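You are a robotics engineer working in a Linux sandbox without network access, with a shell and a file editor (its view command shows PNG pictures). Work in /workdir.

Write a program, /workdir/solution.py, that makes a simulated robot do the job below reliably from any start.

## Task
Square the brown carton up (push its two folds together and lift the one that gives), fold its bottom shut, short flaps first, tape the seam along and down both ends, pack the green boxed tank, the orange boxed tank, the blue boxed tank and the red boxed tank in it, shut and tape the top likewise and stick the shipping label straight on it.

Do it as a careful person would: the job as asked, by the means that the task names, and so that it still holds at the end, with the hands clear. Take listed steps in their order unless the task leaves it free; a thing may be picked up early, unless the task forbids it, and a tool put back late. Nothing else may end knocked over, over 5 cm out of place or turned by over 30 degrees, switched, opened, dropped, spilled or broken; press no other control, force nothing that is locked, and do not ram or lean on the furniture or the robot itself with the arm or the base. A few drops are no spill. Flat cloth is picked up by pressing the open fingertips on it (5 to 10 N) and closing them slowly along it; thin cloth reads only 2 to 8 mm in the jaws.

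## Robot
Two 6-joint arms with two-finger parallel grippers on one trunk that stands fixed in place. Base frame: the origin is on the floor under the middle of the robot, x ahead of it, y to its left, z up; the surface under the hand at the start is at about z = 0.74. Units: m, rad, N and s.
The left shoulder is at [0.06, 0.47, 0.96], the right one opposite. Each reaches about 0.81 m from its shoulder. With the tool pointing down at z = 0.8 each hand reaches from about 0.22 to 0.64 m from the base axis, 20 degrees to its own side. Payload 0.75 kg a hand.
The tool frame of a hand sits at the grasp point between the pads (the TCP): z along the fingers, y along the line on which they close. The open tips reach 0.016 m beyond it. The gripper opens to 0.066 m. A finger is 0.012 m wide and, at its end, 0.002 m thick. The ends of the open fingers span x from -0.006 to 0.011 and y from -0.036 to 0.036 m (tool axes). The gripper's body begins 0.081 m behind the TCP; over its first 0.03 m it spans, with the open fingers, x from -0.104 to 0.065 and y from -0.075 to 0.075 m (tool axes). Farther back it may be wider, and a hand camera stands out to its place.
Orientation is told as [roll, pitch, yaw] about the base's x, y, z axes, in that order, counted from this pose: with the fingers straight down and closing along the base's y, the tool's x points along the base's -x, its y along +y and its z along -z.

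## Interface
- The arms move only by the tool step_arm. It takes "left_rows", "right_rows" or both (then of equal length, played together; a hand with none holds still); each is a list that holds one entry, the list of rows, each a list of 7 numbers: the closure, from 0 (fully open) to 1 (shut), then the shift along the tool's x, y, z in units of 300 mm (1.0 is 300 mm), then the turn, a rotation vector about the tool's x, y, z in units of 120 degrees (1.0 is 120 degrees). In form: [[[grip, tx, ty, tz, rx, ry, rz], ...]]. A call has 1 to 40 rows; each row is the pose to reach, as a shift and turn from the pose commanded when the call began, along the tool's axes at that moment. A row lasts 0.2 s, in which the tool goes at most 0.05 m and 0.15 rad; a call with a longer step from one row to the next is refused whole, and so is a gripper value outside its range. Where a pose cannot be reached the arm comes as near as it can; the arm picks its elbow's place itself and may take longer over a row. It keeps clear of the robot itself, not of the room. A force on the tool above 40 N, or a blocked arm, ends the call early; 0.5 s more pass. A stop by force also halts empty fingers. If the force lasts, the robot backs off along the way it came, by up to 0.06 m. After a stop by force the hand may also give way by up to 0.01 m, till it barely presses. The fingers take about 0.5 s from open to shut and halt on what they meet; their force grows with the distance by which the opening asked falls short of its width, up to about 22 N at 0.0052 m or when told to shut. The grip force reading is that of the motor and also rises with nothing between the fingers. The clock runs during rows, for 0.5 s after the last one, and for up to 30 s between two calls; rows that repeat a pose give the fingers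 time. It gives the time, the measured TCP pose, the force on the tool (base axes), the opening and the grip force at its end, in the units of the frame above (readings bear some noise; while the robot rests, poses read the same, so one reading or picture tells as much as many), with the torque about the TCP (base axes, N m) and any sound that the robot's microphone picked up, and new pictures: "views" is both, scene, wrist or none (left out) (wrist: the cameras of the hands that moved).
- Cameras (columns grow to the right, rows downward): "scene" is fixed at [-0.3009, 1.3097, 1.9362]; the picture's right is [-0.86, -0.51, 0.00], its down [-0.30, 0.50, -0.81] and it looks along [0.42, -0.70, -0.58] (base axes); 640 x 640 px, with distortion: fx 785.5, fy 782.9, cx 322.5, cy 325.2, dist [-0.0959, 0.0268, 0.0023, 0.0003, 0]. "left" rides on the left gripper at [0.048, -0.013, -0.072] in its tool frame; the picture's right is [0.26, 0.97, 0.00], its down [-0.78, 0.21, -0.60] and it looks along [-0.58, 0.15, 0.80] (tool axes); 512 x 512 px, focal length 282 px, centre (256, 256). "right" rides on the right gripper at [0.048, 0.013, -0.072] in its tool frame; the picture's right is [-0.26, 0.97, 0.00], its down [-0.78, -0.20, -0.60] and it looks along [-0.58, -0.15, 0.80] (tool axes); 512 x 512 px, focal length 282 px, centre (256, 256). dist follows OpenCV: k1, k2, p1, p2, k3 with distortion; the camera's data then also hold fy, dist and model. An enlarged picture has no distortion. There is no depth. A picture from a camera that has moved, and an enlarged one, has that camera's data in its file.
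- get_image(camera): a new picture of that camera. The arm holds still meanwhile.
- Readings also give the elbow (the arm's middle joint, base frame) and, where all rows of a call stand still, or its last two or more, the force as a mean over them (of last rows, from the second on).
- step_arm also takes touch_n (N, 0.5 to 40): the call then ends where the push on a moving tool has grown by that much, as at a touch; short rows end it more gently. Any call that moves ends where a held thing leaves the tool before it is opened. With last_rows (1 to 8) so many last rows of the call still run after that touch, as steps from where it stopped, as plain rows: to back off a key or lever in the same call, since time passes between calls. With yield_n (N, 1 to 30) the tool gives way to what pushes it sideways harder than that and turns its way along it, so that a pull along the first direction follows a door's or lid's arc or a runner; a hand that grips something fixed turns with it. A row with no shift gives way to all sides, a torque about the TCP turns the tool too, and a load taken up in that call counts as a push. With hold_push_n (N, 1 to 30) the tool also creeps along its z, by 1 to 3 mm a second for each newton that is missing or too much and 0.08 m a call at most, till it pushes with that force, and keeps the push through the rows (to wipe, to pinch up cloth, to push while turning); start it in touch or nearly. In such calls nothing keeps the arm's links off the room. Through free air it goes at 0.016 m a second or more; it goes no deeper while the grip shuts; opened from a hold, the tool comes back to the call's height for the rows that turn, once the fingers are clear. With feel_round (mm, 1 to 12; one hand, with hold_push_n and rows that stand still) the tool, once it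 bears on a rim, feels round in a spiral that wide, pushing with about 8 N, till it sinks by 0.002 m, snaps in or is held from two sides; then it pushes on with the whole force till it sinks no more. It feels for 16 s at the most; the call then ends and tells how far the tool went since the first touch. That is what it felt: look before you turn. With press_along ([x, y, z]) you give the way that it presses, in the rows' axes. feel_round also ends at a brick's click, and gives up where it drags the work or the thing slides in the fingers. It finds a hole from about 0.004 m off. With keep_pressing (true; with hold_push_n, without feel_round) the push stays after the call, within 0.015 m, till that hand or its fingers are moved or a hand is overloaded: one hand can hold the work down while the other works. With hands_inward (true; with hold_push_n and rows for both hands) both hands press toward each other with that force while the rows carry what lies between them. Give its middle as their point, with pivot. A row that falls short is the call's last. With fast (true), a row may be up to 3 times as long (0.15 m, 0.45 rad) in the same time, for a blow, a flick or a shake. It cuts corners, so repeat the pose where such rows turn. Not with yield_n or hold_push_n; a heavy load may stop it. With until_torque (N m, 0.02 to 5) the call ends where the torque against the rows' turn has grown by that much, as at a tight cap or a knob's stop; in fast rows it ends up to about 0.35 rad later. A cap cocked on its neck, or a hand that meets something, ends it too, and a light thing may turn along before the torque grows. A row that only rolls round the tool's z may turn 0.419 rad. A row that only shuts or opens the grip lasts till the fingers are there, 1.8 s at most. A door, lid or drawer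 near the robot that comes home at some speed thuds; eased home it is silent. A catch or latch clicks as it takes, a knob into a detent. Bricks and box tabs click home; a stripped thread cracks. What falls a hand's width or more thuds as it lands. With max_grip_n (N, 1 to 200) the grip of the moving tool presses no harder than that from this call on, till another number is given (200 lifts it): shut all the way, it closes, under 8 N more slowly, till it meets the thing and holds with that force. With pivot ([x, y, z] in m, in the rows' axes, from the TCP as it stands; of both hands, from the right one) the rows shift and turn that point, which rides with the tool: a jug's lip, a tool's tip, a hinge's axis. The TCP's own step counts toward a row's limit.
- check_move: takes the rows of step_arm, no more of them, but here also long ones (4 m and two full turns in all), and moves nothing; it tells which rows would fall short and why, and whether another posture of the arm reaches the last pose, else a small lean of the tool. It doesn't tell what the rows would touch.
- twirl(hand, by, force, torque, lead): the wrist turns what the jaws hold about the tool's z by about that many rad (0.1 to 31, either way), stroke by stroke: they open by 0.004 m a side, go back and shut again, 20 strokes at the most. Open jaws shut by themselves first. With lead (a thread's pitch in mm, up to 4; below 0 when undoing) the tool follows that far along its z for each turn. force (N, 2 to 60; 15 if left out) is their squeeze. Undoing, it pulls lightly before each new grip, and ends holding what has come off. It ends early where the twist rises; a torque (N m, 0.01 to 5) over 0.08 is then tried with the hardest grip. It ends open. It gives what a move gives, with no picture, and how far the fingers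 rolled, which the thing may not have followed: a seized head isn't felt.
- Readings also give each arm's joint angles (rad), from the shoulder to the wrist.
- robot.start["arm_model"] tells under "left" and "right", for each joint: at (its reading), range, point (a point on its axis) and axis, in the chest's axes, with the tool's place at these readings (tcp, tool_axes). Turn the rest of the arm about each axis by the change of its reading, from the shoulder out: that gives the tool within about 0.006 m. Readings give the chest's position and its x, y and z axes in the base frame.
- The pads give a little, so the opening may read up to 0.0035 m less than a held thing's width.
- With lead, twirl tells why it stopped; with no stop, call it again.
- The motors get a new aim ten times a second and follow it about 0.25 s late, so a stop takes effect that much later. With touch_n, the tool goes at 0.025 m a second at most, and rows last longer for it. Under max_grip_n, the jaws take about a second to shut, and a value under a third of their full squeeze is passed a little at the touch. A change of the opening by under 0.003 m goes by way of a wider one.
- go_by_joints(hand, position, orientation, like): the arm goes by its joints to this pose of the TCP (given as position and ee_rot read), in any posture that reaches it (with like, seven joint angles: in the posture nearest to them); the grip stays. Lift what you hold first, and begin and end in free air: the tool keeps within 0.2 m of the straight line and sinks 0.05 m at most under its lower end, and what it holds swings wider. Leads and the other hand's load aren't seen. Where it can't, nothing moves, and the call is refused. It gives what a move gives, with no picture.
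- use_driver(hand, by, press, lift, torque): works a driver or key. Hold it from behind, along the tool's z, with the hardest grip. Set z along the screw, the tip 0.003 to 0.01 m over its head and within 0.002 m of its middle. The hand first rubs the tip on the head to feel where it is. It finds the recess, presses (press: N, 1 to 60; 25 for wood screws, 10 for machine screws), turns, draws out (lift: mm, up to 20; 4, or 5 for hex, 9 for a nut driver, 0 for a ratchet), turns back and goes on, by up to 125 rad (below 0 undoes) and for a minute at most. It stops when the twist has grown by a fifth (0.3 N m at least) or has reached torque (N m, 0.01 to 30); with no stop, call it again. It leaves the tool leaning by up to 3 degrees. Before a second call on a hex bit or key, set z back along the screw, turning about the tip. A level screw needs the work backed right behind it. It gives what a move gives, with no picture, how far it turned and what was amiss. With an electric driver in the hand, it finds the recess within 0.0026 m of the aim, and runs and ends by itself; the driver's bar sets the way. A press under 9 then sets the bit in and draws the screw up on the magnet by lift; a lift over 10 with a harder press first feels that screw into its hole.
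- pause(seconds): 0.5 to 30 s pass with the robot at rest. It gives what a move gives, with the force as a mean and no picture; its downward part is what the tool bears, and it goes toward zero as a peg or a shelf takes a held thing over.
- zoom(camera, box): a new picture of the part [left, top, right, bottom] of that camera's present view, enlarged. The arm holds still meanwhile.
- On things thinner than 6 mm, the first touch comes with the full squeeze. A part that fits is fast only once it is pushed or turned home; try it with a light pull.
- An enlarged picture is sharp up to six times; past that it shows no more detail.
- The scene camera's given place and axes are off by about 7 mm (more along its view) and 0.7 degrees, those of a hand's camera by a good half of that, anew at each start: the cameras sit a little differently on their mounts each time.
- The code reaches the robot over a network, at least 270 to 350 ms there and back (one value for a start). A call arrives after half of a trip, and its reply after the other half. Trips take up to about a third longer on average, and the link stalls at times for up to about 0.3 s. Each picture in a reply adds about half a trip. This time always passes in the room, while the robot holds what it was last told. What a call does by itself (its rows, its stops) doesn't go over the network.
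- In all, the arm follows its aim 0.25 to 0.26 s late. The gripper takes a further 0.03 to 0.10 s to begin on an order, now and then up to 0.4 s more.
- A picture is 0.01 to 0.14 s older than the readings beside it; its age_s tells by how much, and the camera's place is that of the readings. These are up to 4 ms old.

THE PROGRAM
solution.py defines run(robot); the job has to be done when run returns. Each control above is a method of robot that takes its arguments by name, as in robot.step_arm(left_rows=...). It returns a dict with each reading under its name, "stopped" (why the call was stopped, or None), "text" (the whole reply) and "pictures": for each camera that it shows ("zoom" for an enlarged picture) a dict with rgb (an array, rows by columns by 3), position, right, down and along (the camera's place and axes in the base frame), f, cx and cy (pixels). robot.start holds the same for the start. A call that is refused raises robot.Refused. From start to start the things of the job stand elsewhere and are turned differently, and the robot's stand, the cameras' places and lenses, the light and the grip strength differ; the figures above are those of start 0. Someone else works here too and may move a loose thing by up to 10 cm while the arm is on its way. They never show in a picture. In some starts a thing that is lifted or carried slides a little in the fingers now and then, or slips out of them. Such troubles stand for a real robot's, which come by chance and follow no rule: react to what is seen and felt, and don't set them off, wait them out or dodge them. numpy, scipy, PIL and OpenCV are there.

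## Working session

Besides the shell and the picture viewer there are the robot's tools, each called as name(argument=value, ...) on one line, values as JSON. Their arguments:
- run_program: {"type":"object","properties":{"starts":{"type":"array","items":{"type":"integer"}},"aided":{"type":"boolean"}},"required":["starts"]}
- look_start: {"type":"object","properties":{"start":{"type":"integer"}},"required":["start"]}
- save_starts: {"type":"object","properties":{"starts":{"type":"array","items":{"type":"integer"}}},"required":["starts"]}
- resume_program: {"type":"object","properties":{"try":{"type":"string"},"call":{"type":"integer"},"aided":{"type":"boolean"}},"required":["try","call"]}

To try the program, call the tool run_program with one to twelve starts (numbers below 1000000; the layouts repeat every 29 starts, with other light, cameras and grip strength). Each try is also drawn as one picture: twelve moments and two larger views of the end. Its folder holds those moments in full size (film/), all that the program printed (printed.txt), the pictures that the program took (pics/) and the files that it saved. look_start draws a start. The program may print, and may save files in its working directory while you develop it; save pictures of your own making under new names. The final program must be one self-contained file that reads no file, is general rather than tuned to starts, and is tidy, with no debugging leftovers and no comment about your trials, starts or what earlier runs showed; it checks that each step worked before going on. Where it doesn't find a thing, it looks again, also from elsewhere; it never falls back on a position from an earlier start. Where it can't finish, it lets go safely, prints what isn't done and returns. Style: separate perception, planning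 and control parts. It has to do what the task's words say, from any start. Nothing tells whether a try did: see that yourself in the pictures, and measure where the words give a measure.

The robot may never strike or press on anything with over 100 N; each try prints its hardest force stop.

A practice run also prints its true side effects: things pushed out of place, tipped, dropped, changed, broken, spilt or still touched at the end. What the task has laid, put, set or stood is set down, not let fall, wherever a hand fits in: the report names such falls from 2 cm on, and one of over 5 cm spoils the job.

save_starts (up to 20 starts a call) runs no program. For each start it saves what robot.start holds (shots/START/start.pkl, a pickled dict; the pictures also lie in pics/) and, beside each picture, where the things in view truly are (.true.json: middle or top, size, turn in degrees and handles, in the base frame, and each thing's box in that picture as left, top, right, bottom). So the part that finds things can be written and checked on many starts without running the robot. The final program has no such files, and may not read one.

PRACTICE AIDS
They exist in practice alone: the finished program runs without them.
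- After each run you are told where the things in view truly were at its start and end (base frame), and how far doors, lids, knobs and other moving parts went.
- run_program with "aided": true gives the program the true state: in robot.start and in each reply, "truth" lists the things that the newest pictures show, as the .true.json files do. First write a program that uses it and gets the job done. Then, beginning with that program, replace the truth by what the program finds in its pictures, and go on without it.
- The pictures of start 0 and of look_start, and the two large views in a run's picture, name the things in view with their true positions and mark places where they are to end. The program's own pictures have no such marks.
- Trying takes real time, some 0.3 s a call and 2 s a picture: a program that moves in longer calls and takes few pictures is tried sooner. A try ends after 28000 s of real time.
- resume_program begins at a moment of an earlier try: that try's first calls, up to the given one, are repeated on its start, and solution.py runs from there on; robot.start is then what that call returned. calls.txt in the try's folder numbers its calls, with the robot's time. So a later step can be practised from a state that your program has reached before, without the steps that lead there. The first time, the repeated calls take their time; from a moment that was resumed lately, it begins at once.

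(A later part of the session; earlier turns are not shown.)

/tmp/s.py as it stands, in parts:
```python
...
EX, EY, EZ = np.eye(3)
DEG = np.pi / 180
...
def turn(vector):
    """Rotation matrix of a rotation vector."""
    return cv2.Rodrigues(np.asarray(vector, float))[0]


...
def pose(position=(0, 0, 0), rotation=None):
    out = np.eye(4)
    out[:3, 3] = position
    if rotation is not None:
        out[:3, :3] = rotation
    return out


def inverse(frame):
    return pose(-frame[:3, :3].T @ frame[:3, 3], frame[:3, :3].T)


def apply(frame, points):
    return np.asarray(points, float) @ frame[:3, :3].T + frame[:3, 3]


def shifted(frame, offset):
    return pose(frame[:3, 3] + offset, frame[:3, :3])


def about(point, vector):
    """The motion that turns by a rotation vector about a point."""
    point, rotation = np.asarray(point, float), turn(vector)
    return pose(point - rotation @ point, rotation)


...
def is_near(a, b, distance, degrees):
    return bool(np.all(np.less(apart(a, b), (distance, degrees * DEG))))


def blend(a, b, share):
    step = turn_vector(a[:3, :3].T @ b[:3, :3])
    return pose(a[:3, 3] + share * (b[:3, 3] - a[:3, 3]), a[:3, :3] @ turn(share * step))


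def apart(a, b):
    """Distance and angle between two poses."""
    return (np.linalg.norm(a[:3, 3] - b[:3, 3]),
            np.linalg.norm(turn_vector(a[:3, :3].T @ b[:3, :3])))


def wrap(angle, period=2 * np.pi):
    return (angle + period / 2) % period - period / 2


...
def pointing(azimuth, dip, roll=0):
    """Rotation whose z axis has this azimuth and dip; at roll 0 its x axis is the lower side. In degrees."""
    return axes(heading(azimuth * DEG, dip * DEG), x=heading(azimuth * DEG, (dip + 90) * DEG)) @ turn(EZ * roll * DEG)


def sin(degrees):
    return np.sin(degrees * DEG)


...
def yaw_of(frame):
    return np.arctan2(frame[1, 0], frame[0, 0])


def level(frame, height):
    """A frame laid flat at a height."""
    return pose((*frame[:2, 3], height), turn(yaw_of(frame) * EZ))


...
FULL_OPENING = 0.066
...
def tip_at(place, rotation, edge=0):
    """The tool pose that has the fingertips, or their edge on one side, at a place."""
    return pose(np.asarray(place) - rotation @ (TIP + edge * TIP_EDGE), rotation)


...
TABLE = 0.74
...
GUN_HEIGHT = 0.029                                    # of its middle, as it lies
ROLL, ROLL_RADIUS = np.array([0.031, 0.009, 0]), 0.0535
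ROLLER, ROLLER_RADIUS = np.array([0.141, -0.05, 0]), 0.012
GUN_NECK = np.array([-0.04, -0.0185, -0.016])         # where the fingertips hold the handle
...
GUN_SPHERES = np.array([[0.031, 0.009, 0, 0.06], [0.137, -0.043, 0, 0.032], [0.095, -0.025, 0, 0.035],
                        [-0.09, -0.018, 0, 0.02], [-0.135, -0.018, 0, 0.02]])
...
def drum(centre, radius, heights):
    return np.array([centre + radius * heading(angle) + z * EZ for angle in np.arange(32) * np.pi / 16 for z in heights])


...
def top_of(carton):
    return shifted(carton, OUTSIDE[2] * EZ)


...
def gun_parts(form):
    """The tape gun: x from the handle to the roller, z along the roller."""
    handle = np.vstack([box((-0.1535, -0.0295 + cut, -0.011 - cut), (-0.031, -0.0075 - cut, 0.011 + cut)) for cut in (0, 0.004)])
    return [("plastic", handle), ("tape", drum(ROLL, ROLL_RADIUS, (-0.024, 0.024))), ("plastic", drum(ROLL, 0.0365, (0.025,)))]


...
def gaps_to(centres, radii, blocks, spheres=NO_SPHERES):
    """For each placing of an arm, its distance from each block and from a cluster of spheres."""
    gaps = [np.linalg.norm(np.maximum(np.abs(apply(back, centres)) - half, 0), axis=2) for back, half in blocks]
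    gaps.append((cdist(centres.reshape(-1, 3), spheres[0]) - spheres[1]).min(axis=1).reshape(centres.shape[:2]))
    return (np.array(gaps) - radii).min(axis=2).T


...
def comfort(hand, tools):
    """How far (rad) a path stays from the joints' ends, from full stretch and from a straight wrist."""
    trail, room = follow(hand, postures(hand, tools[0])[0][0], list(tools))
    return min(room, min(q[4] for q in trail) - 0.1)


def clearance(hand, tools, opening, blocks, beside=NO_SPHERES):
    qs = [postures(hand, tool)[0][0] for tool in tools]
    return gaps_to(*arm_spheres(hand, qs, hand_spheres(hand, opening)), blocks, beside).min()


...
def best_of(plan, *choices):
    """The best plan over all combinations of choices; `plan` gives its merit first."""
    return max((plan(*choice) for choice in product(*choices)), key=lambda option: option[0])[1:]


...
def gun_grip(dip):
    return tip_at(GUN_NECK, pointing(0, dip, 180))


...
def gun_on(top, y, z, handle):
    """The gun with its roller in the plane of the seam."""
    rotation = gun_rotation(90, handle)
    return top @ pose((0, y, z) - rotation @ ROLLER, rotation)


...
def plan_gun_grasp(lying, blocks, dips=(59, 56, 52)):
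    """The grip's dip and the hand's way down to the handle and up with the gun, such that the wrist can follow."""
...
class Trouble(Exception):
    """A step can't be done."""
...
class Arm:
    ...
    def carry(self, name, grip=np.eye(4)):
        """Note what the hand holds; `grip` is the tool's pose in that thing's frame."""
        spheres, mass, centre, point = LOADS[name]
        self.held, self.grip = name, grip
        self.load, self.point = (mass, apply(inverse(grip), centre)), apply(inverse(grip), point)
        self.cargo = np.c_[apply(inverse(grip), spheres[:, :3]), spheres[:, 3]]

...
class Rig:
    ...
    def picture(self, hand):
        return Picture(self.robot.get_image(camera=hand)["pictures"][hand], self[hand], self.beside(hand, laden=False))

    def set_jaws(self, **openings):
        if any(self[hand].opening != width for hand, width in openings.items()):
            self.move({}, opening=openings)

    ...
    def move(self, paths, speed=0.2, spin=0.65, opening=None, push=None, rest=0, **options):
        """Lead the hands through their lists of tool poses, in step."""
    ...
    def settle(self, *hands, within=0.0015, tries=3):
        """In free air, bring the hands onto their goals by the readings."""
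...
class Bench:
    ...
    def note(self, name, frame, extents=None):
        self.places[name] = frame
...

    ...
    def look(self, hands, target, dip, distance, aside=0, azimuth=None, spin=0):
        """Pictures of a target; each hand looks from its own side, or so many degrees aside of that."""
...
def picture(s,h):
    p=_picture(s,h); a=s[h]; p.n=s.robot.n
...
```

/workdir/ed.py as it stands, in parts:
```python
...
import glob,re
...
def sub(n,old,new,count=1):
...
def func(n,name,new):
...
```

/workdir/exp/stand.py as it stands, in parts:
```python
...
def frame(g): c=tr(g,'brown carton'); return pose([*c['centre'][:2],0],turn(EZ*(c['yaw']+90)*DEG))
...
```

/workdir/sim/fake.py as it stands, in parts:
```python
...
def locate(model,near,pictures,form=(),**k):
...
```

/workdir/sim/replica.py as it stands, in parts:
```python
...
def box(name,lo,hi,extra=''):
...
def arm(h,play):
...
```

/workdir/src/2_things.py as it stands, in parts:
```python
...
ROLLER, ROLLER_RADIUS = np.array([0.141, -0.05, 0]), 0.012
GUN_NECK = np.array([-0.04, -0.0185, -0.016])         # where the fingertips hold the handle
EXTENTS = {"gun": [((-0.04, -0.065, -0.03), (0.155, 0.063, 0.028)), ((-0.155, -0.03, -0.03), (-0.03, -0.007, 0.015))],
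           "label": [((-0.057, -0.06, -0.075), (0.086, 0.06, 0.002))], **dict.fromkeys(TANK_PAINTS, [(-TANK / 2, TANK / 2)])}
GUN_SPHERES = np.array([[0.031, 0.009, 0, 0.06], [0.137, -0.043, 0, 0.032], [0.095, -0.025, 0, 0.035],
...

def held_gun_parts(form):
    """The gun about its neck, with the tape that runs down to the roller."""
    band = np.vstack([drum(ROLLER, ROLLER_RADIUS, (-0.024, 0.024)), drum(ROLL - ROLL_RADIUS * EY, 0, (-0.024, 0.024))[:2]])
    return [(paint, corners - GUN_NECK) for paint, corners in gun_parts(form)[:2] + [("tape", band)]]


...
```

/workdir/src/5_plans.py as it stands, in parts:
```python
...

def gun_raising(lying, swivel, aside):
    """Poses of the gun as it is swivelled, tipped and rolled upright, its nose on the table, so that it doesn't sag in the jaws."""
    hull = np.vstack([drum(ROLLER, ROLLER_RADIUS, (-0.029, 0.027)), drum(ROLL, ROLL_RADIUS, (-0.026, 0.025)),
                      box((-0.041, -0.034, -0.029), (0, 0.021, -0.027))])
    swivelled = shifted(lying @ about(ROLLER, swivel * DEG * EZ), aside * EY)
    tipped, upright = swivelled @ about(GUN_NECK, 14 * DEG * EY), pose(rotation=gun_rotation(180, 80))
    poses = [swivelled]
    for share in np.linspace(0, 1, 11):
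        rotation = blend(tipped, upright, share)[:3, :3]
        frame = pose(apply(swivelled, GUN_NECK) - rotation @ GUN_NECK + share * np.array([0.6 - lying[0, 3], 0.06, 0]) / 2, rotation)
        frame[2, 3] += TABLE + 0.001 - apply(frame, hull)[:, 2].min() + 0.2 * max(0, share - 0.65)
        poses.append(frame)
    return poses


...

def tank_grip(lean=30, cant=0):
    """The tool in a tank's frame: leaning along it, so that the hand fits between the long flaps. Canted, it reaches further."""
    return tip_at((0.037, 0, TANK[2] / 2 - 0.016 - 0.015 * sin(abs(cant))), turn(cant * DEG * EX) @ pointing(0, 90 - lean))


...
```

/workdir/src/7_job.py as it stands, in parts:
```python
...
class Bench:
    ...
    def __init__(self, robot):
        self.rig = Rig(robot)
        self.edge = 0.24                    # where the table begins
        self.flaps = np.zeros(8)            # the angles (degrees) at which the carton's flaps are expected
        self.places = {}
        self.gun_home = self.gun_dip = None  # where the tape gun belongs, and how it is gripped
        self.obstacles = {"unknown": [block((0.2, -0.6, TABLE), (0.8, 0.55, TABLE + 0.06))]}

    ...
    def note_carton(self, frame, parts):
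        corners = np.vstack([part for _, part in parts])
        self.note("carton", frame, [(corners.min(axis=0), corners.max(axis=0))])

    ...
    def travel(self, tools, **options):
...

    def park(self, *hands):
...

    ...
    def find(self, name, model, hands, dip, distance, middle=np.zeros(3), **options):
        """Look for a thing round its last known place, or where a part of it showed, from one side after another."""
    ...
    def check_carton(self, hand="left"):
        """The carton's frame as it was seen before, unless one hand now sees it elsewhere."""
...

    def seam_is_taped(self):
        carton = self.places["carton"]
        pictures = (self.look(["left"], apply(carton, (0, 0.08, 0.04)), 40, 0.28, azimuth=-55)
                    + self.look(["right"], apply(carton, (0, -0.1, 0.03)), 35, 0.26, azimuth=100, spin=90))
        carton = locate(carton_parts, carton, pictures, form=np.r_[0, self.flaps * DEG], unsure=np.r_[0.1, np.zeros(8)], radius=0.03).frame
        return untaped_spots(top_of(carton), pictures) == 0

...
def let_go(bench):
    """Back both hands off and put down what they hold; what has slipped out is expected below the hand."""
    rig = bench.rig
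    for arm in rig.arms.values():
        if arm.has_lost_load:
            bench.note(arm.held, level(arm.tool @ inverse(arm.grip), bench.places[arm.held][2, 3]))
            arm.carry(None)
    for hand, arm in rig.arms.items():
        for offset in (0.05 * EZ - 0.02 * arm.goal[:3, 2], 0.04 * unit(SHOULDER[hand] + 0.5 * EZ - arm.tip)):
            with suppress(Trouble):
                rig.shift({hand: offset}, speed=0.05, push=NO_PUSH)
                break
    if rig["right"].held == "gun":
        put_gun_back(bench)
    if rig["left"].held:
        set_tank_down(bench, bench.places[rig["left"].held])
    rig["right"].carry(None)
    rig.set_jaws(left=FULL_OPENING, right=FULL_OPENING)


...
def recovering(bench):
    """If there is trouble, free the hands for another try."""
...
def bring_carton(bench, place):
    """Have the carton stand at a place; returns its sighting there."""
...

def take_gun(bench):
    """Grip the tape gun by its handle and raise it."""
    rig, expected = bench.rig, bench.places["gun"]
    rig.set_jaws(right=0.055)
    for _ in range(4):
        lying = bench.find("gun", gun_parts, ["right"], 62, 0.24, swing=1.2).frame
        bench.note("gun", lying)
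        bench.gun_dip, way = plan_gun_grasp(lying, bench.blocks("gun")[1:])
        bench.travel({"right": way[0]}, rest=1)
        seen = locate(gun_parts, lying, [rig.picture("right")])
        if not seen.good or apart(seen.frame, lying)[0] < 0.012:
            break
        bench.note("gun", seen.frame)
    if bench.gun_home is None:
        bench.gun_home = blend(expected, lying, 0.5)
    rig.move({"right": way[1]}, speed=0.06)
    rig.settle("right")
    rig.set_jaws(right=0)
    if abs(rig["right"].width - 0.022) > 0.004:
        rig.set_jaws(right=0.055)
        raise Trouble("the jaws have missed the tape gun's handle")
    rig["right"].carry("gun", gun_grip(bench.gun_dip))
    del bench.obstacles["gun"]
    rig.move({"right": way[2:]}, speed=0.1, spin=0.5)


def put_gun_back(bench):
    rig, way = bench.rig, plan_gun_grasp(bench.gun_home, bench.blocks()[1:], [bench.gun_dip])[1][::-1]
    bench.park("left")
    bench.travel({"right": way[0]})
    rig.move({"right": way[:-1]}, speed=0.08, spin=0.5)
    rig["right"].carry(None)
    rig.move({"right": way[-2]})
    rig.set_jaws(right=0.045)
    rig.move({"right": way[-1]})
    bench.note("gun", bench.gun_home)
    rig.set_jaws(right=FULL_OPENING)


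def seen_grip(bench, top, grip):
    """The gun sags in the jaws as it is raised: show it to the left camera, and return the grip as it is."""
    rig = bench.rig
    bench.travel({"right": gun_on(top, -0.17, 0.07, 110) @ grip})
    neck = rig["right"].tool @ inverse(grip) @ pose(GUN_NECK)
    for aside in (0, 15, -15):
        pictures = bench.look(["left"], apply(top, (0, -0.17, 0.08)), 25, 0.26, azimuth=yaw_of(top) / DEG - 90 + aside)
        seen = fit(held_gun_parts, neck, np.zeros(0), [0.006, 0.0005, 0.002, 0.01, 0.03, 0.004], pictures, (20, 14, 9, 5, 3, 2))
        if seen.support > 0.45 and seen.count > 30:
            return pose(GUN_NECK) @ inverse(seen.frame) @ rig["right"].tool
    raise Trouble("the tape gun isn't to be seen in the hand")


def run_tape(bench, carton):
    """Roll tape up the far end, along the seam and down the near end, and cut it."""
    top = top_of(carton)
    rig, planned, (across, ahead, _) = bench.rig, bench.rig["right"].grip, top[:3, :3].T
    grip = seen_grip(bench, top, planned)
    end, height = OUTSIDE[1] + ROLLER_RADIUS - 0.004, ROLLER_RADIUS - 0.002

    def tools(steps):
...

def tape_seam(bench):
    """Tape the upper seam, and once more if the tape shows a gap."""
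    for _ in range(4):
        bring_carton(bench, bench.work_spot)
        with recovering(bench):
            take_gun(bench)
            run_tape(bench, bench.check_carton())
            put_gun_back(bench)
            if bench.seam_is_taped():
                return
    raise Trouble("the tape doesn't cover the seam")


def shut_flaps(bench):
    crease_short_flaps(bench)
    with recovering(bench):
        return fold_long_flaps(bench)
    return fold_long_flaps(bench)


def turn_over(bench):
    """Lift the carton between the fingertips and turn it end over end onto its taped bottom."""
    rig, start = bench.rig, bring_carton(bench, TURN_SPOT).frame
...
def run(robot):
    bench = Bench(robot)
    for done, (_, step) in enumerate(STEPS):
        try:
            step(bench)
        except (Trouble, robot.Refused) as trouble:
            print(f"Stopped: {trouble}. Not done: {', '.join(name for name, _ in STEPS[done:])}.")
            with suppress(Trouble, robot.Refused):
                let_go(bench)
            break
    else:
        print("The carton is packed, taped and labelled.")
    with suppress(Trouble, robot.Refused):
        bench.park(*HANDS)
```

View /tmp/m.png

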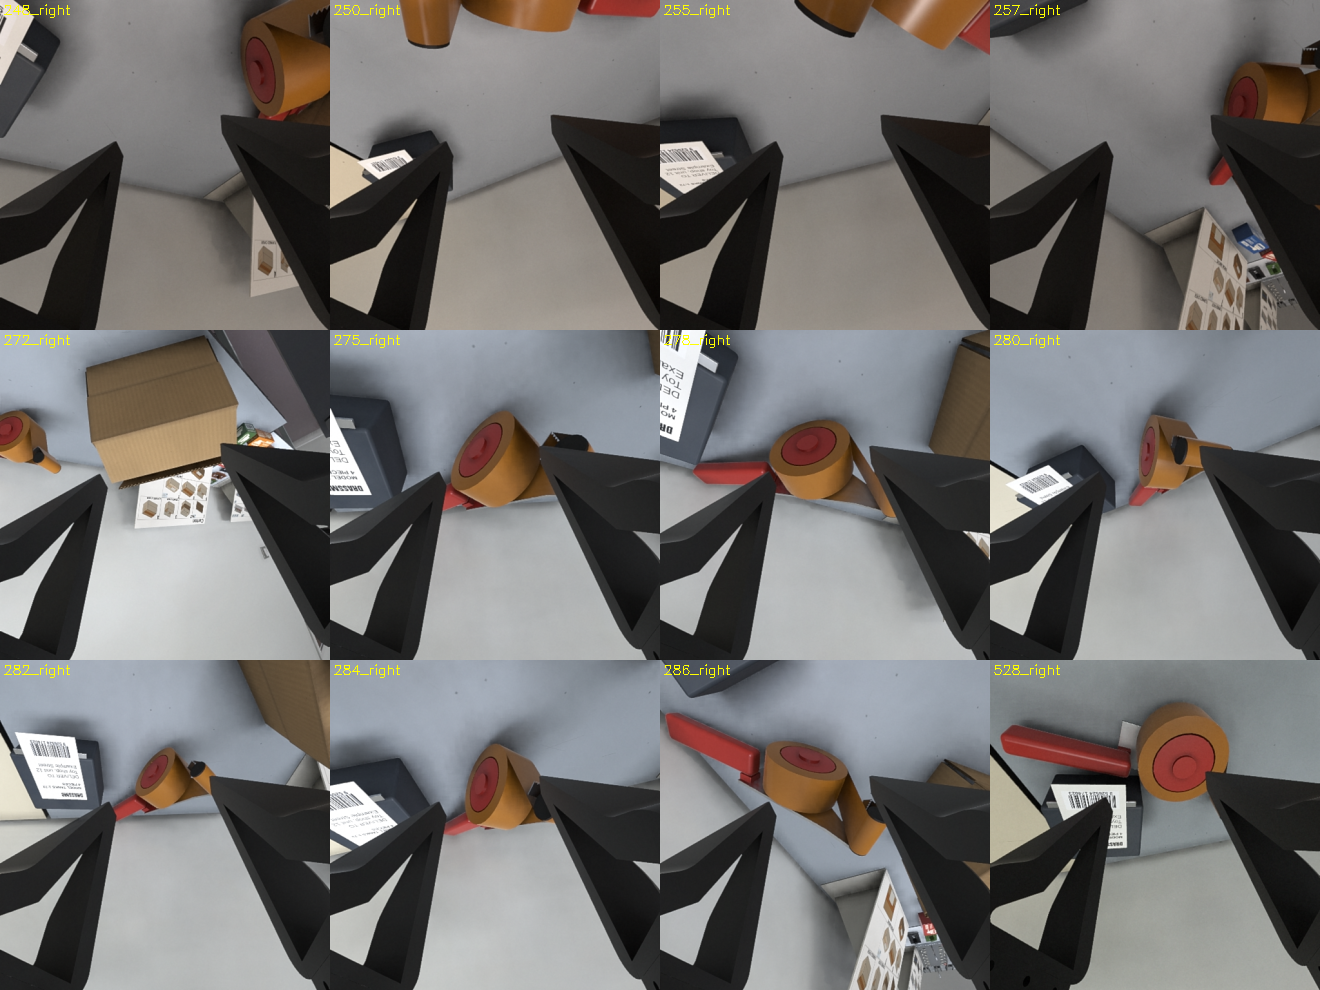

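```bash
cd /workdir && ls sim; grep -n -i "gun" sim/*.py loc.py | cut -c1-420; cat loc.py | cut -c1-260; grep -n "^ROLL\b\|^ROLL," src/2_things.py; awk '/^def (level|pointing|tip_at|about|axes|yaw_of|best_of|drum|blend|furniture)\(/,/^$/' src/*.py | grep -v '^$'
```

```text
cal.pkl
fake.py
layouts.json
mc.py
mklayouts.py
replica.py
sim/fake.py:14:    elif model is gun_parts: P=T['gun']['pose']; F=_level(P[:3,3],yaw_of(P),TABLE+GUN_HEIGHT)
sim/fake.py:23:    for n,m in [(p,tank_parts(p)) for p in TANK_PAINTS]+[('gun',gun_parts),('label',label_parts)]: b.note(n,locate(m,np.eye(4),[]).frame)
sim/mc.py:21:        draws={'gun':lambda:flat(rx+U(.42,.57),ry+U(-.335,-.26),U(-8,14),TABLE+GUN_HEIGHT),'label':lambda:flat(rx+U(.46,.67),ry+U(-.485,-.38),U(-16,10),TABLE+LABEL_HEIGHT)}
sim/mc.py:39:        a=s[h]; a.aim,a.side,a.command=R[-1]; a.reading=a.aim; a.width=a.opening or (.022 if 'gun' in w or a.held=='gun' else .05 if 'tank' in w or a.held in TANK_PAINTS else 0)
sim/mc.py:48:def fit(model,frame,*a,**k): return Sighting(frame@(pose(rng.normal(0,.001,3),turn(rng.normal(0,[.01,.03,.004]))) if model is held_gun_parts else jitter(.004,5)),(),1,100,None)
sim/mklayouts.py:9:            for x in recs(r.split('/')[-2])[:25]: T+=[t for t in x.get('truth') or [] if t['name'] in('red tape gun','leaflet','shipping label')]
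sim/mklayouts.py:15:    out[n]=dict(room=room or [0,0],carton=pr(get('brown carton')),label=pr(get('shipping label')),gun=pr(get('red tape gun')),tanks=dict(zip(('green','orange','blue','red'),map(pr,ts))),q={h:st[h+'_joint angles'] for h in('left','right')})
sim/mklayouts.py:16:    print(n,room,out[n]['carton'],out[n]['gun'],out[n]['label'],len(ts))
sim/mklayouts.py:17:    r=out[n]['room']; out[n]['gun']=out[n]['gun'] or [[.459+r[0],-.316+r[1],.769],2]; out[n]['label']=out[n]['label'] or [[.555+r[0],-.45+r[1],.815],-90]
sim/replica.py:51:        things+=free('gun',[*L['gun'][0][:2],.7691],L['gun'][1],box('gun.handle',(-.1535,-.0295,-.015),(-.031,-.0075,.015),'mass=".06" rgba=".7 .1 .1 1"')+box('gun.plate',(-.041,-.04,-.029),(.08,.021,-.027),'mass=".05" rgba=".8 .8 .8 1"')+box('gun.plate2',(.08,-.055,-.029),(.14,-.03,-.027),'mass=".02" rgba=".8 .8 .8 1"')+'<geom name="gun.roll" type="cylinder" pos=".031 .009 0" size=".0535 .025" mass
sim/replica.py:116:        G=s.body('gun'); out.append(one('red tape gun','gun',G,handles=[apply(G,[-.0935,-.018,0]).tolist()]))
sim/replica.py:170:                if ga==gb=='carton' or ('table' in(a,b) and not {ga,gb}&set(HANDS)) or ('finger' in b and ga in('carton','gun')): continue
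sim/replica.py:171:                if ga in('carton','gun') and gb not in HANDS: a=ga
#!/usr/bin/env python3
"""loc.py [layout] [key=value..]: run /tmp/s.py on the local replica (folder /tmp/L<layout>); t=1,2,3 draws those times; v=az,el,span"""
import sys,os,time,traceback,pickle; sys.path.insert(0,'/workdir/sim')
os.environ['OMP_NUM_THREADS']=os.environ['OPENBLAS_NUM_THREADS']='1'
import replica,numpy as np
kw=dict(a.split('=') for a in sys.argv[1:] if '=' in a); pos=[a for a in sys.argv[1:] if '=' not in a]
times=kw.pop('t',None); views=kw.pop('v','20,35,0.8'); cols=int(kw.pop('cols',4)); px=int(kw.pop('n',330)); quiet=kw.pop('q',None); src=kw.pop('src','/tmp/s.py'); at=eval(kw.pop('c','(.42,0,.86)'))
d=f'/tmp/L{pos[0]}'+kw.pop('d',''); os.makedirs(d,exist_ok=True); os.chdir(d)
r=replica.Robot(int(pos[0]),**{k:eval(v) for k,v in kw.items()}); t0=time.time()
if 'show' in pos: r.frames=pickle.load(open('frames.pkl','rb'))
else:
    S={'LOCAL':True,'SIM':r}; exec(compile(open(src).read(),src,'exec'),S); exec(compile(open('/workdir/sim/fake.py').read(),'fake','exec'),S)
    if S['RESUME']: r.restore(pickle.loads(S['RESUME'])['sim'])
    try: S['run'](r)
    except Exception: traceback.print_exc(limit=-3)
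    print(*[l.strip() for l in open('log.txt')][-int(quiet or 200):],sep=' | ')
    print('TIGHT',*[f'{a}{b}.{c}={v:.0f}' for (a,b,c),v in S['TIGHT'].items()]); r.report(); print(f'sim {r.d.time:.0f}s wall {time.time()-t0:.0f}s'); pickle.dump(r.frames,open('frames.pkl','wb'))
if times:
    T=np.linspace(*eval(times.replace(':',','))) if ':' in times else eval('['+times+']')
    r.film(T,cols,px,views=[dict(zip(('az','el','span'),eval(v)),at=at) for v in views.split('/')])
16:ROLL, ROLL_RADIUS = np.array([0.031, 0.009, 0]), 0.0535
def about(point, vector):
    """The motion that turns by a rotation vector about a point."""
    point, rotation = np.asarray(point, float), turn(vector)
    return pose(point - rotation @ point, rotation)
def axes(z, x=None, y=None):
    """Rotation with the given z axis, and its x or y axis as near as may be to the given one."""
    z = unit(z)
    if x is None:
        x = np.cross(y, z)
    x = unit(np.asarray(x, float) - z * (z @ x))
    return np.c_[x, np.cross(z, x), z]
def blend(a, b, share):
    step = turn_vector(a[:3, :3].T @ b[:3, :3])
    return pose(a[:3, 3] + share * (b[:3, 3] - a[:3, 3]), a[:3, :3] @ turn(share * step))
def pointing(azimuth, dip, roll=0):
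    """Rotation whose z axis has this azimuth and dip; at roll 0 its x axis is the lower side. In degrees."""
    return axes(heading(azimuth * DEG, dip * DEG), x=heading(azimuth * DEG, (dip + 90) * DEG)) @ turn(EZ * roll * DEG)
def yaw_of(frame):
    return np.arctan2(frame[1, 0], frame[0, 0])
def level(frame, height):
    """A frame laid flat at a height."""
    return pose((*frame[:2, 3], height), turn(yaw_of(frame) * EZ))
def tip_at(place, rotation, edge=0):
    """The tool pose that has the fingertips, or their edge on one side, at a place."""
    return pose(np.asarray(place) - rotation @ (TIP + edge * TIP_EDGE), rotation)
def drum(centre, radius, heights):
    return np.array([centre + radius * heading(angle) + z * EZ for angle in np.arange(32) * np.pi / 16 for z in heights])
def furniture(edge):
    """What the arms keep out of: the table that begins at `edge`, the robot's stand, the wall and the leaning leaflet."""
    return [block((0.1, -1, 0.6), (1, 1, TABLE)), block((-0.2, -0.38, 0.6), (0.19, 0.38, 0.83)),
            block((edge + 0.555, -1, 0.6), (1, 1, 1.6)), block((edge + 0.345, -0.14, TABLE), (1, 0.6, 0.8)),
            block((edge + 0.38, -0.14, TABLE), (1, 0.6, 0.9)), block((edge + 0.43, -0.14, TABLE), (1, 0.6, 1.005))]
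def best_of(plan, *choices):
    """The best plan over all combinations of choices; `plan` gives its merit first."""
    return max((plan(*choice) for choice in product(*choices)), key=lambda option: option[0])[1:]
```

```bash
cd /workdir && PYTHONPATH=. python3 - <<'E'
from ed import *
sub(2,'GUN_NECK = np.array([-0.04, -0.0185, -0.016])         # where the fingertips hold the handle\n',
'''GUN_NECK = np.array([-0.04, -0.0185, -0.016])         # where the fingertips hold the handle
GUN_RESTS = ((0, 0), (-90, -22), (90, 6))             # its roll and pitch (degrees): on its side plate, and on either edge
''')
sub(2,'''def held_gun_parts(form):''','''def gun_on_table(frame):
    """A pose of the gun, raised or lowered till the gun touches the table."""
    hull = np.vstack([drum(ROLLER, ROLLER_RADIUS, (-0.029, 0.027)), drum(ROLL, ROLL_RADIUS, (-0.026, 0.025)),
                      box((-0.041, -0.034, -0.029), (0, 0.021, -0.027))])
    return shifted(frame, (TABLE - apply(frame, hull)[:, 2].min()) * EZ)


def resting_gun(roll, pitch):
    """The gun's pose in a level frame at the height of its middle as it lies."""
    return shifted(gun_on_table(pose(rotation=turn(roll * DEG * EX) @ turn(pitch * DEG * EZ))), -(TABLE + GUN_HEIGHT) * EZ)


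def fallen_gun_parts(rest):
    parts = [(paint, apply(resting_gun(*rest), corners)) for paint, corners in gun_parts(())]
    return lambda form: parts


def held_gun_parts(form):''')
sub(5,'''    hull = np.vstack([drum(ROLLER, ROLLER_RADIUS, (-0.029, 0.027)), drum(ROLL, ROLL_RADIUS, (-0.026, 0.025)),
                      box((-0.041, -0.034, -0.029), (0, 0.021, -0.027))])
''','')
sub(5,'''        frame[2, 3] += TABLE + 0.001 - apply(frame, hull)[:, 2].min() + 0.2 * max(0, share - 0.65)
        poses.append(frame)
''','''        poses.append(shifted(gun_on_table(frame), (0.001 + 0.2 * max(0, share - 0.65)) * EZ))
''')
sub(5,'''def tank_grip(lean=30, cant=0):''','''def plan_gun_return(place, rest, home, blocks):
    """The grip on a fallen gun, the hand's way to it and up with it, and the way on to its home.

    One that stands on edge is held by its roll, and tipped toward its side plate as it is set down.
    """
    (roll, pitch), start = rest, place @ resting_gun(*rest)
    holds = [apply(start, ROLL) + 0.012 * EZ] if roll else [apply(start, GUN_NECK - back * EX) for back in (0.012, 0.05, 0.095)]

    def plan(hold, lean, flip, laps, shift):
        tool = tip_at(holds[hold], pointing(yaw_of(place) / DEG, 90 - lean, flip))
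        grip, end = inverse(start) @ tool, shifted(home, (*shift, 0)) @ pose(rotation=turn(-pitch * DEG * EZ))
        swing = wrap(yaw_of(end) - yaw_of(place))
        swing -= laps * np.sign(swing) * 2 * np.pi
        carried = [shifted(about(holds[hold], share * swing * EZ) @ start,
                           share * (apply(end @ inverse(place), holds[hold]) - holds[hold]) + 0.19 * EZ) for share in np.linspace(0, 1, 7)]
        tipped = shifted(end @ pose(0.03 * sin(-roll) * EY) @ resting_gun(roll / 2, pitch), 0.002 * EZ)
        guns = [start, *carried, shifted(tipped, 0.08 * EZ), tipped]
        way = [shifted(tool, 0.07 * EZ)] + [gun @ grip for gun in guns] + [tipped @ grip @ pose(-0.06 * EZ)]
        gaps = gaps_to(np.array([apply(gun, GUN_SPHERES[:, :3]) for gun in guns[1:]]), GUN_SPHERES[:, 3], blocks).min(axis=0)
        room = [clearance("right", tools, FULL_OPENING if roll else 0.045, blocks) for tools in (way[:2], way[-3:])]
        return (min(comfort("right", way), 0.1) - 2 * np.maximum(0.01 - gaps, 0).sum() + 5 * np.minimum(room, 0.005).sum()
                - 0.02 * hold - 0.001 * abs(lean - 20) - 0.005 * abs(swing) - 0.3 * np.abs(shift).sum()), grip, way[:3], way[2:]
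    return best_of(plan, range(len(holds)), (20, 5, -10), (0, 180), (0, 1), list(product((0, -0.03), (0, -0.025, 0.025))))


def tank_grip(lean=30, cant=0):''')
sub(7,'''        self.gun_home = self.gun_dip = None  # where the tape gun belongs, and how it is gripped
''','''        self.gun_home = self.gun_way = None  # where the tape gun belongs, and the hand's way to put it down there
        self.gun_fallen = False
''')
sub(7,'''    def seam_is_taped(self):''','''    def find_fallen_gun(self):
        """How the gun rests, whichever way it is turned, between where it fell and its home."""
        for share, aside in ((0.5, 0), (0, 25), (1, -25)):
            near = blend(self.places["gun"], self.gun_home, share)[:3, 3]
            pictures = [picture for side in (-20, 20) for picture in self.look(["right"], near, 55, 0.42, aside + side)]
            sightings = [(locate(fallen_gun_parts(rest), pose(near, turn(yaw * DEG * EZ)), pictures, radius=0.22, swing=1), rest)
                         for rest in GUN_RESTS for yaw in (0, 120, -120)]
            seen, rest = max(sightings, key=lambda sighting: sighting[0].count * sighting[0].support)
            if seen.good:
                self.note_parts("gun", seen.frame, fallen_gun_parts(rest)(()))
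                return rest
        raise Trouble("the fallen tape gun isn't to be seen")

    def seam_is_taped(self):''')
sub(7,'''            bench.note(arm.held, level(arm.tool @ inverse(arm.grip), bench.places[arm.held][2, 3]))
''','''            bench.note(arm.held, level(arm.tool @ inverse(arm.grip), bench.places[arm.held][2, 3]))
            bench.gun_fallen |= arm.held == "gun"
''')
E
grep -n "note_carton\|gun_dip" src/*.py sim/*.py exp/harness.py | cut -c1-170; sed -n 1,40p sim/fake.py | cut -c1-330; awk '/^class Sighting/,/^def fit/' src/3_perception.py; awk '/^def vantage/,/^def [a-u]/' src/*.py | head -30; sed -n 51p sim/replica.py
```

```text
src/7_job.py:33:    def note_carton(self, frame, parts):
src/7_job.py:39:        self.note_carton(frame, carton_parts(np.r_[form[0], np.maximum(form[1:], 0)]))
src/7_job.py:80:        self.note_carton(seen.frame, lying_parts(seen.form))
src/7_job.py:144:        self.note_carton(frames.pop("carton"), flat_parts(()))
src/7_job.py:189:    bench.note_carton(end, flat_parts(()))
src/7_job.py:240:    bench.note_carton(frame, lying_parts([22 * DEG]))
src/7_job.py:383:        bench.gun_dip, way = plan_gun_grasp(lying, bench.blocks("gun")[1:])
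src/7_job.py:397:    rig["right"].carry("gun", gun_grip(bench.gun_dip))
src/7_job.py:403:    rig, way = bench.rig, plan_gun_grasp(bench.gun_home, bench.blocks()[1:], [bench.gun_dip])[1][::-1]
sim/fake.py:22:    b.note_carton(locate(lying_parts,np.eye(4),[]).frame,flat_parts(()))
sim/mc.py:62:    for n,F in W.items(): b.note_carton(F,flat_parts(())) if n=='carton' else b.note(n,F)
# perception replaced by the replica's state (executed in the solution's namespace)
_rng=np.random.default_rng(SIM.seed)
def _level(p,yaw,z,n=1): return pose((*(np.array(p[:2])+n*_rng.normal(0,.0012,2)),z),turn(EZ*(yaw+n*_rng.normal(0,.006))))
def locate(model,near,pictures,form=(),**k):
    T={t['id']:t for t in SIM.truth()}; form=np.array(form,float)
    if model is lying_parts:
        P=T['carton']['pose']; F=_level(P[:3,3],yaw_of(P)+np.pi/2,TABLE); form=np.array([T['left']['now']*DEG])
    elif model is carton_parts:
        A=SIM.body('front'); mid=(np.array(T['left']['centre'])+T['right']['centre'])/2
        if abs(A[2,2])<.95: return Sighting(near,form,0,0,None)
        yaw=yaw_of(near)+wrap(yaw_of(A)-np.pi/2-yaw_of(near),np.pi); F=_level(mid,yaw,near[2,3]); form[0]=wrap(yaw_of(SIM.body('left'))-yaw,np.pi)
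        for n in SIM.flaps:
            p=apply(inverse(F),T[n]['pivot']); form[(1 if p[2]>0 else 5)+int(round(np.arctan2(p[1],p[0])/np.pi*2))%4]=T[n]['now']*DEG
    elif model is gun_parts: P=T['gun']['pose']; F=_level(P[:3,3],yaw_of(P),TABLE+GUN_HEIGHT)
    elif model is label_parts: P=T['label']['pose']; F=_level(P[:3,3],yaw_of(P)+np.pi/2,TABLE+LABEL_HEIGHT)
    else: P=T[model(())[0][0]]['pose']; F=_level(P[:3,3],yaw_of(near)+wrap(yaw_of(P)-yaw_of(near),np.pi),TABLE+TANK[2]/2)
    if model in(lying_parts,carton_parts): log('seen',f'{SIM.d.time:.0f}s',mm(F[:2,3]),round(yaw_of(F)/DEG+90*(model is carton_parts)),(form/DEG).round().astype(int))
    return Sighting(F,form,1,100,None)
def _survey(b):
    for h in HANDS: b.rig[h].recalibrate(SIM.err[h],CAMERA_MOUNT[h])
    b.park('right','left'); b.edge=.245+SIM.L['room'][0]; b.obstacles={}
    b.note_carton(locate(lying_parts,np.eye(4),[]).frame,flat_parts(()))
    for n,m in [(p,tank_parts(p)) for p in TANK_PAINTS]+[('gun',gun_parts),('label',label_parts)]: b.note(n,locate(m,np.eye(4),[]).frame)
STEPS=((STEPS[0][0],_survey),)+STEPS[1:]
Rig.picture=lambda s,h:None
_run_tape=run_tape
def run_tape(*a,**k): r=_run_tape(*a,**k); SIM.tape(); return r
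untaped_spots=shows_inside=lambda *a:0
def fit(model,frame,*a,**k): return Sighting(frame,(),1,100,None)
folds_held=lambda *a:True
_log=log
def log(*a): _log(*a,*[f'{SIM.d.time:.0f}s']*(a[0] in('STEP','FAIL')))


Rig.squeeze=lambda s,*a:False
_lift=lift_fold
def lift_fold(b,frame,force):
    G=[g for g in range(SIM.m.ngeom) if SIM.m.geom(g).name.startswith('carton')]; a=SIM.m.jnt_qposadr[SIM.m.body('front').jntadr[0]]; q=SIM.d.qpos[a:a+7].copy(); SIM.d.qpos[a]+=5; keep=SIM.d.qpos[a+7:a+18].copy()
    _lift(b,frame,force); SIM.d.qpos[a:a+18]=np.r_[q,keep]; SIM.d.qpos[a:a+3]-=.016*frame[:3,1]; SIM.d.qvel=0; th=22*DEG
    for n in('w0','w1','w2'): SIM.d.joint(n).qpos=th
class Sighting:
    """Where a thing was seen and in what form; `support` is the share of its visible outline that was found."""

    def __init__(self, frame, form, support, count, information):
        self.frame, self.form, self.support, self.count, self.information = frame, form, support, count, information
        self.good = support > 0.55 and count > 30


def fit(model, frame, form, spread, pictures, reaches=(14, 9, 5, 3, 2)):
def vantage(hand, target, view, blocks, beside):
    """A tool pose from which the hand's camera sees a target, about as wished: azimuth, dip, distance and spin."""
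    mount, random = CAMERA_MOUNT[hand], np.random.default_rng(0)
    for k in range(400):
        azimuth, dip, distance, spin = view + random.normal(size=4) * (20, 8, 0.04, 25) * k / 100
        rotation = pointing(azimuth, dip, spin) @ axes(mount[:3, :3] @ (0, -0.35, 1), x=EX).T
        tool = pose(target - distance * heading(azimuth * DEG, dip * DEG) - rotation @ mount[:3, 3], rotation)
        if comfort(hand, [tool]) > 0.15 and clearance(hand, [tool], FULL_OPENING, blocks, beside) > 0.025:
            return tool
    return None


# ======================================================================
# Planning: the hands' poses on the things (angles in degrees)
# ======================================================================

TURN_SPOT = (0.405, -0.05, 168)    # the carton's x and y, and its seam's azimuth
PACK_SPOT = (0.406, -0.011, 183)
NEAREST_TANK = 0.19                # y from which on a tank leaves room for the carton at these spots
BERTHS = ([-0.036], [0.034, -0.04, 0.038], [-0.027, 0.04, -0.037], [0.028])    # each tank's way along the carton's floor
LABEL_PLACE = (-0.036, -0.02)      # x and y on the shut carton
AT_FOLDS = (0.135, -0.297)         # y just outside the folds of the flat carton
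PARKED = {hand: forward(hand, np.array([10 * side, -20, 100, 0, 90, 0]) * DEG) for hand, side in SIDE.items()}


def spot(place, height):
        things+=free('gun',[*L['gun'][0][:2],.7691],L['gun'][1],box('gun.handle',(-.1535,-.0295,-.015),(-.031,-.0075,.015),'mass=".06" rgba=".7 .1 .1 1"')+box('gun.plate',(-.041,-.04,-.029),(.08,.021,-.027),'mass=".05" rgba=".8 .8 .8 1"')+box('gun.plate2',(.08,-.055,-.029),(.14,-.03,-.027),'mass=".02" rgba=".8 .8 .8 1"')+'<geom name="gun.roll" type="cylinder" pos=".031 .009 0" size=".0535 .025" mass=".19" rgba=".7 .45 .15 1"/><geom name="gun.roller" type="cylinder" pos=".141 -.05 0" size=".012 .026" mass=".02" rgba=".1 .1 .1 1" priority="2" friction=".15"/>'+box('gun.blade',(.128,-.03,-.025),(.131,-.025,.025),'mass=".003"'))
```

```bash
cd /workdir && sed -i 's/def note_carton(self, frame, parts):/def note_parts(self, name, frame, parts):/; s/self.note("carton", frame, \[(corners.min/self.note(name, frame, [(corners.min/; s/note_carton(/note_parts("carton", /' src/7_job.py && sed -i 's/note_carton(/note_parts("carton",/' sim/fake.py sim/mc.py && PYTHONPATH=. python3 - <<'E'
from ed import *
func(7,'take_gun','''def lift_gun(bench, grip, width, way):
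    """From above the tape gun, go down to it, grip it where it is so wide, and lift it."""
    rig = bench.rig
    rig.move({"right": way[1]}, speed=0.06)
    rig.settle("right")
    rig.set_jaws(right=0)
    if abs(rig["right"].width - width) > 0.2 * width:
        rig.set_jaws(right=FULL_OPENING)
        raise Trouble("the jaws have missed the tape gun")
    rig["right"].carry("gun", grip)
    del bench.obstacles["gun"]
    rig.move({"right": way[2:]}, speed=0.1, spin=0.5)


def take_gun(bench):
    """Grip the tape gun by its handle and raise it."""
    rig, expected, blocks = bench.rig, bench.places["gun"], bench.blocks("gun")[1:]
    rig.set_jaws(right=0.055)
    for _ in range(4):
        lying = bench.find("gun", gun_parts, ["right"], 62, 0.24, swing=1.2).frame
        bench.note("gun", lying)
        dip, way = plan_gun_grasp(lying, blocks)
        bench.travel({"right": way[0]}, rest=1)
        seen = locate(gun_parts, lying, [rig.picture("right")])
        if not seen.good or apart(seen.frame, lying)[0] < 0.012:
            break
        bench.note("gun", seen.frame)
    if bench.gun_home is None:
        bench.gun_home = blend(expected, lying, 0.5)
    bench.gun_way = plan_gun_grasp(bench.gun_home, blocks, [dip])[1][::-1]
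    lift_gun(bench, gun_grip(dip), HANDLE_WIDTH, way)
''')
func(7,'put_gun_back','''def put_gun_back(bench):
    rig, way = bench.rig, bench.gun_way
    bench.park("left")
    bench.travel({"right": way[0]})
    rig.move({"right": way[:-1]}, speed=0.08, spin=0.5)
    rig["right"].carry(None)
    rig.move({"right": way[-2]})
    rig.set_jaws(right=min(rig["right"].width + 0.023, FULL_OPENING))
    rig.move({"right": way[-1]}, speed=0.08)
    bench.note("gun", bench.gun_home)
    rig.set_jaws(right=FULL_OPENING)


def fetch_gun(bench):
    """If the tape gun has slipped out, lay it back where it belongs."""
    if not bench.gun_fallen:
        return
    bench.park("left")
    for _ in range(5):
        rest = bench.find_fallen_gun()
        if rest == GUN_RESTS[0] and is_near(bench.places["gun"], bench.gun_home, 0.045, 22):
            bench.gun_fallen = False
            return bench.note("gun", bench.places["gun"])
        with recovering(bench):
            place = bench.find("gun", fallen_gun_parts(rest), ["right"], 62, 0.28).frame
            grip, width, way, bench.gun_way = plan_gun_return(place, rest, bench.gun_home, bench.blocks("gun")[1:])
            bench.rig.set_jaws(right=min(width + 0.023, FULL_OPENING))
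            bench.travel({"right": way[0]})
            bench.rig.settle("right")
            lift_gun(bench, grip, width, way)
            put_gun_back(bench)
    raise Trouble("the fallen tape gun can't be laid back")
''')
func(7,'tape_seam','''def tape_seam(bench):
    """Tape the upper seam, and once more if the tape shows a gap. The gun goes back over the seam, hanging straight."""
    for _ in range(4):
        fetch_gun(bench)
        bring_carton(bench, bench.work_spot)
        taped = False
        with recovering(bench):
            take_gun(bench)
            run_tape(bench, bench.check_carton())
            taped = True
            bench.park("left")
            bench.rig.move({"right": gun_retreat(top_of(bench.places["carton"]), bench.rig["right"].grip)}, speed=0.15)
            put_gun_back(bench)
        with recovering(bench):
            taped = taped and bench.seam_is_taped()
            if taped:
                break
    else:
        raise Trouble("the tape doesn't cover the seam")
    with recovering(bench):
        fetch_gun(bench)
'''.replace('''            taped = taped and bench.seam_is_taped()
            if taped:
''','''            if rolled and bench.seam_is_taped():
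''').replace('taped = False','rolled = False').replace('taped = True','rolled = True'))
sub(5,'''def gun_raising(''','''def gun_retreat(top, grip):
    """The hand's way with the gun from the cut back over the seam."""
    return [gun_on(top, *step) @ grip for step in ((0.22, 0.02, 70), (0.16, 0.045, 85), (-0.17, 0.045, 95))]


def gun_raising(''')
sub(5,'''    (roll, pitch), start = rest, place @ resting_gun(*rest)
    holds = [apply(start, ROLL) + 0.012 * EZ] if roll else [apply(start, GUN_NECK - back * EX) for back in (0.012, 0.05, 0.095)]
''','''    (roll, pitch), start = rest, place @ resting_gun(*rest)
    width, holds = HANDLE_WIDTH, [apply(start, GUN_NECK - back * EX) for back in (0.012, 0.05, 0.095)]
    if roll:
        width, holds = GUN_WIDTH, [apply(start, ROLL) + 0.012 * EZ]
''')
sub(5,'FULL_OPENING if roll else 0.045, blocks)','min(width + 0.023, FULL_OPENING), blocks)')
sub(5,'grip, way[:3], way[2:]','grip, width, way[:3], way[2:]')
sub(2,'ROLL, ROLL_RADIUS =','GUN_WIDTH, HANDLE_WIDTH = 0.054, 0.022\nROLL, ROLL_RADIUS =')
sub(7,'''        print("The carton is packed, taped and labelled.")
''','''        print("The carton is packed, taped and labelled.")
    if bench.gun_fallen:
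        print("Not done: laying the fallen tape gun back.")
''')
E
./lint.py; cat sim/mc.py | cut -c1-300; ./v.py seen 069:104 take_gun; ./v.py seen 069:101 take_gun | head -8
```

```text
unused: set()
search unused {'merit'}
2285 lines; longest 139 ; over 140: 0
#!/usr/bin/env python3
"""mc.py FIRST LAST [wide]: kinematic Monte Carlo over layouts; prints troubles and tight spots"""
import sys,os,json,time,traceback,pickle; os.environ['OMP_NUM_THREADS']=os.environ['OPENBLAS_NUM_THREADS']='1'
import glob
for f in sorted(glob.glob('/workdir/src/[1-7]_*.py')): exec(compile(open(f).read(),os.path.basename(f),'exec'))
LAY={k:v for k,v in json.load(open('/workdir/sim/layouts.json')).items() if int(k)<29}; WIDE='wide' in sys.argv
def flat(x,y,yaw,z): return pose((x,y,z),turn(EZ*yaw*DEG))
def pts(name,F): return np.vstack([apply(F,np.array([(x,y,(lo[2]+hi[2])/2) for x in np.linspace(lo[0],hi[0],9) for y in np.linspace(lo[1],hi[1],9)])) for lo,hi in EXT[name]])
EXT=dict(EXTENTS,carton=[((-.13,-.288,0),(.13,.128,.01))])
def clash(name,F,W):
    for o,G in W.items():
        if o==name: continue
        for a,A,b,B in((name,F,o,G),(o,G,name,F)):
            p=apply(inverse(B),pts(a,A))[:,:2]
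            if any(((p>np.array(lo[:2])-.008)&(p<np.array(hi[:2])+.008)).all(axis=1).any() for lo,hi in EXT[b]): return True
def sample(rng):
    U=rng.uniform; rx,ry=rng.choice([0,.05,.1],p=[.45,.35,.2]),rng.choice([0,-.05,-.1,-.15],p=[.4,.2,.2,.2])
    if WIDE: rx,ry=U(-.02,.12),U(-.17,.05)
    while True:
        W={'carton':flat(rx+U(.345,.45),ry+U(.03,.095),U(-15,20),TABLE)}; L=LAY[rng.choice(list(LAY))]
        draws={'gun':lambda:flat(rx+U(.42,.57),ry+U(-.335,-.26),U(-8,14),TABLE+GUN_HEIGHT),'label':lambda:flat(rx+U(.46,.67),ry+U(-.485,-.38),U(-16,10),TABLE+LABEL_HEIGHT)}
        draws.update({p:(lambda v=v:flat(v[0][0]-L['room'][0]+rx+U(-.025,.025),v[0][1]-L['room'][1]+ry+U(-.025,.025),U(-180,180),TABLE+TANK[2]/2)) for p,v in L['tanks'].items()})
        for n,d in draws.items():
            for _ in range(30):
                F=d()
                if not clash(n,F,W): W[n]=F; break
        if len(W)==7: return (rx,ry),W
def where(tb=None):
    fr=[f for f in (traceback.extract_tb(tb) if tb else traceback.extract_stack()) if f.filename.startswith('7_') and f.name not in('recovering','<listcomp>')]
    return ' '.join(f'{f.name}:{f.lineno}' for f in fr)
class Robot:
    class Refused(Exception): pass
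    start={'left_joint angles':[0.482,-0.176,0,1.721,0,1.618,0.48],'right_joint angles':[1.121,0.822,0,0.281,0.002,2.061,1.114],'left_width':.066,'right_width':.066}
def play(s,rows,options):
    f=sys._getframe()
    while not f.f_code.co_filename.startswith('7_') or f.f_code.co_name in('go','lead','roll','sinks'): f=f.f_back
    w=f'{f.f_code.co_name}:{f.f_lineno}'
    for h,R in rows.items():
        a=s[h]; a.aim,a.side,a.command=R[-1]; a.reading=a.aim; a.width=a.opening or (.022 if 'gun' in w or a.held=='gun' else .05 if 'tank' in w or a.held in TANK_PAINTS else 0)
        if 'travel' not in w:
            Q=np.array([r[0] for r in R]); room=np.minimum(Q-JOINT_LOW,JOINT_HIGH-Q).min(axis=0)/DEG; room[2]=min(1000*min(postures(h,r[2])[1] for r in R),(JOINT_HIGH[2]-Q[:,2].max())/DEG)
            for j in range(6):
                if room[j]<(5 if j==2 else 3): TIGHT[w,h[0],j+1]=min(room[j],TIGHT.get((w,h[0],j+1),99))
Rig.play=play; Rig.wait=Rig.squeeze=Rig.picture=lambda *a:None; Rig.sync=lambda *a:None
Arm.pressing=lambda s,d:(np.linalg.norm(s.push)-rng.normal(.5,.4),.001)
folds_held=lambda *a:True; untaped_spots=lambda *a:0; shows_inside=lambda *a:False
def jitter(r,a): v=rng.uniform(-1,1,2); return pose((*(r*v/max(1,np.linalg.norm(v))),0),turn(EZ*rng.uniform(-a,a)*DEG))
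def fit(model,frame,*a,**k): return Sighting(frame@(pose(rng.normal(0,.001,3),turn(rng.normal(0,[.01,.03,.004]))) if model is held_gun_parts else jitter(.004,5)),(),1,100,None)
def locate(model,near,pictures,form=(),**k):
    if not pictures: return Sighting(near,np.array(form),0,0,None)
    if model is carton_parts:
        if LAST and near is LAST[0]: return Sighting(near,np.array(form,float),1,100,None)
        LAST[:]=[near@(jitter(.0125,5.2) if rng.random()<.8 else jitter(.03,10))]; return Sighting(LAST[0],np.array(form,float),1,100,None)
    return Sighting(near@(jitter(.0125,5.2) if model is carton_parts else jitter(.014,4) if model is lying_parts else jitter(.003,1)),np.array(form,float),1,100,None)
@contextmanager
def recovering(b):
    try: yield
    except Trouble as t: OUT.append(f'SETBACK {t} {where(t.__traceback__)}'); let_go(b)
for seed in range(int(sys.argv[1]),int(sys.argv[2])):
    rng=np.random.default_rng(seed); room,W=sample(rng); OUT=[]; LAST=[]; TIGHT={}; t0=time.time()
    b=Bench(Robot()); b.park('right','left'); b.edge=.245+room[0]+rng.uniform(-.005,.01); b.obstacles={}
    for n,F in W.items(): b.note_parts("carton",F,flat_parts(())) if n=='carton' else b.note(n,F)
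    try:
        for _,step in STEPS[1:]: step(b)
        b.park(*HANDS)
    except Exception as e: OUT.append(f'FAIL {e!r} {where(e.__traceback__)}')
    pickle.dump((seed,room,W,OUT,TIGHT,time.time()-t0),open(f'/tmp/mc/{seed}.pkl','wb'))
104 153 gun_p 0.66/199 561,-301,769 1  | true d7,-1,0 -0
104 183 gun_p 0.65/204 544,-292,769 -9  | true d8,-3,0 -1
104 435 gun_p 0.62/187 560,-301,769 0  | true d7,-2,0 -1
101 160 gun_p 0.66/207 473,-319,769 0  | true d6,-4,0 -1
```

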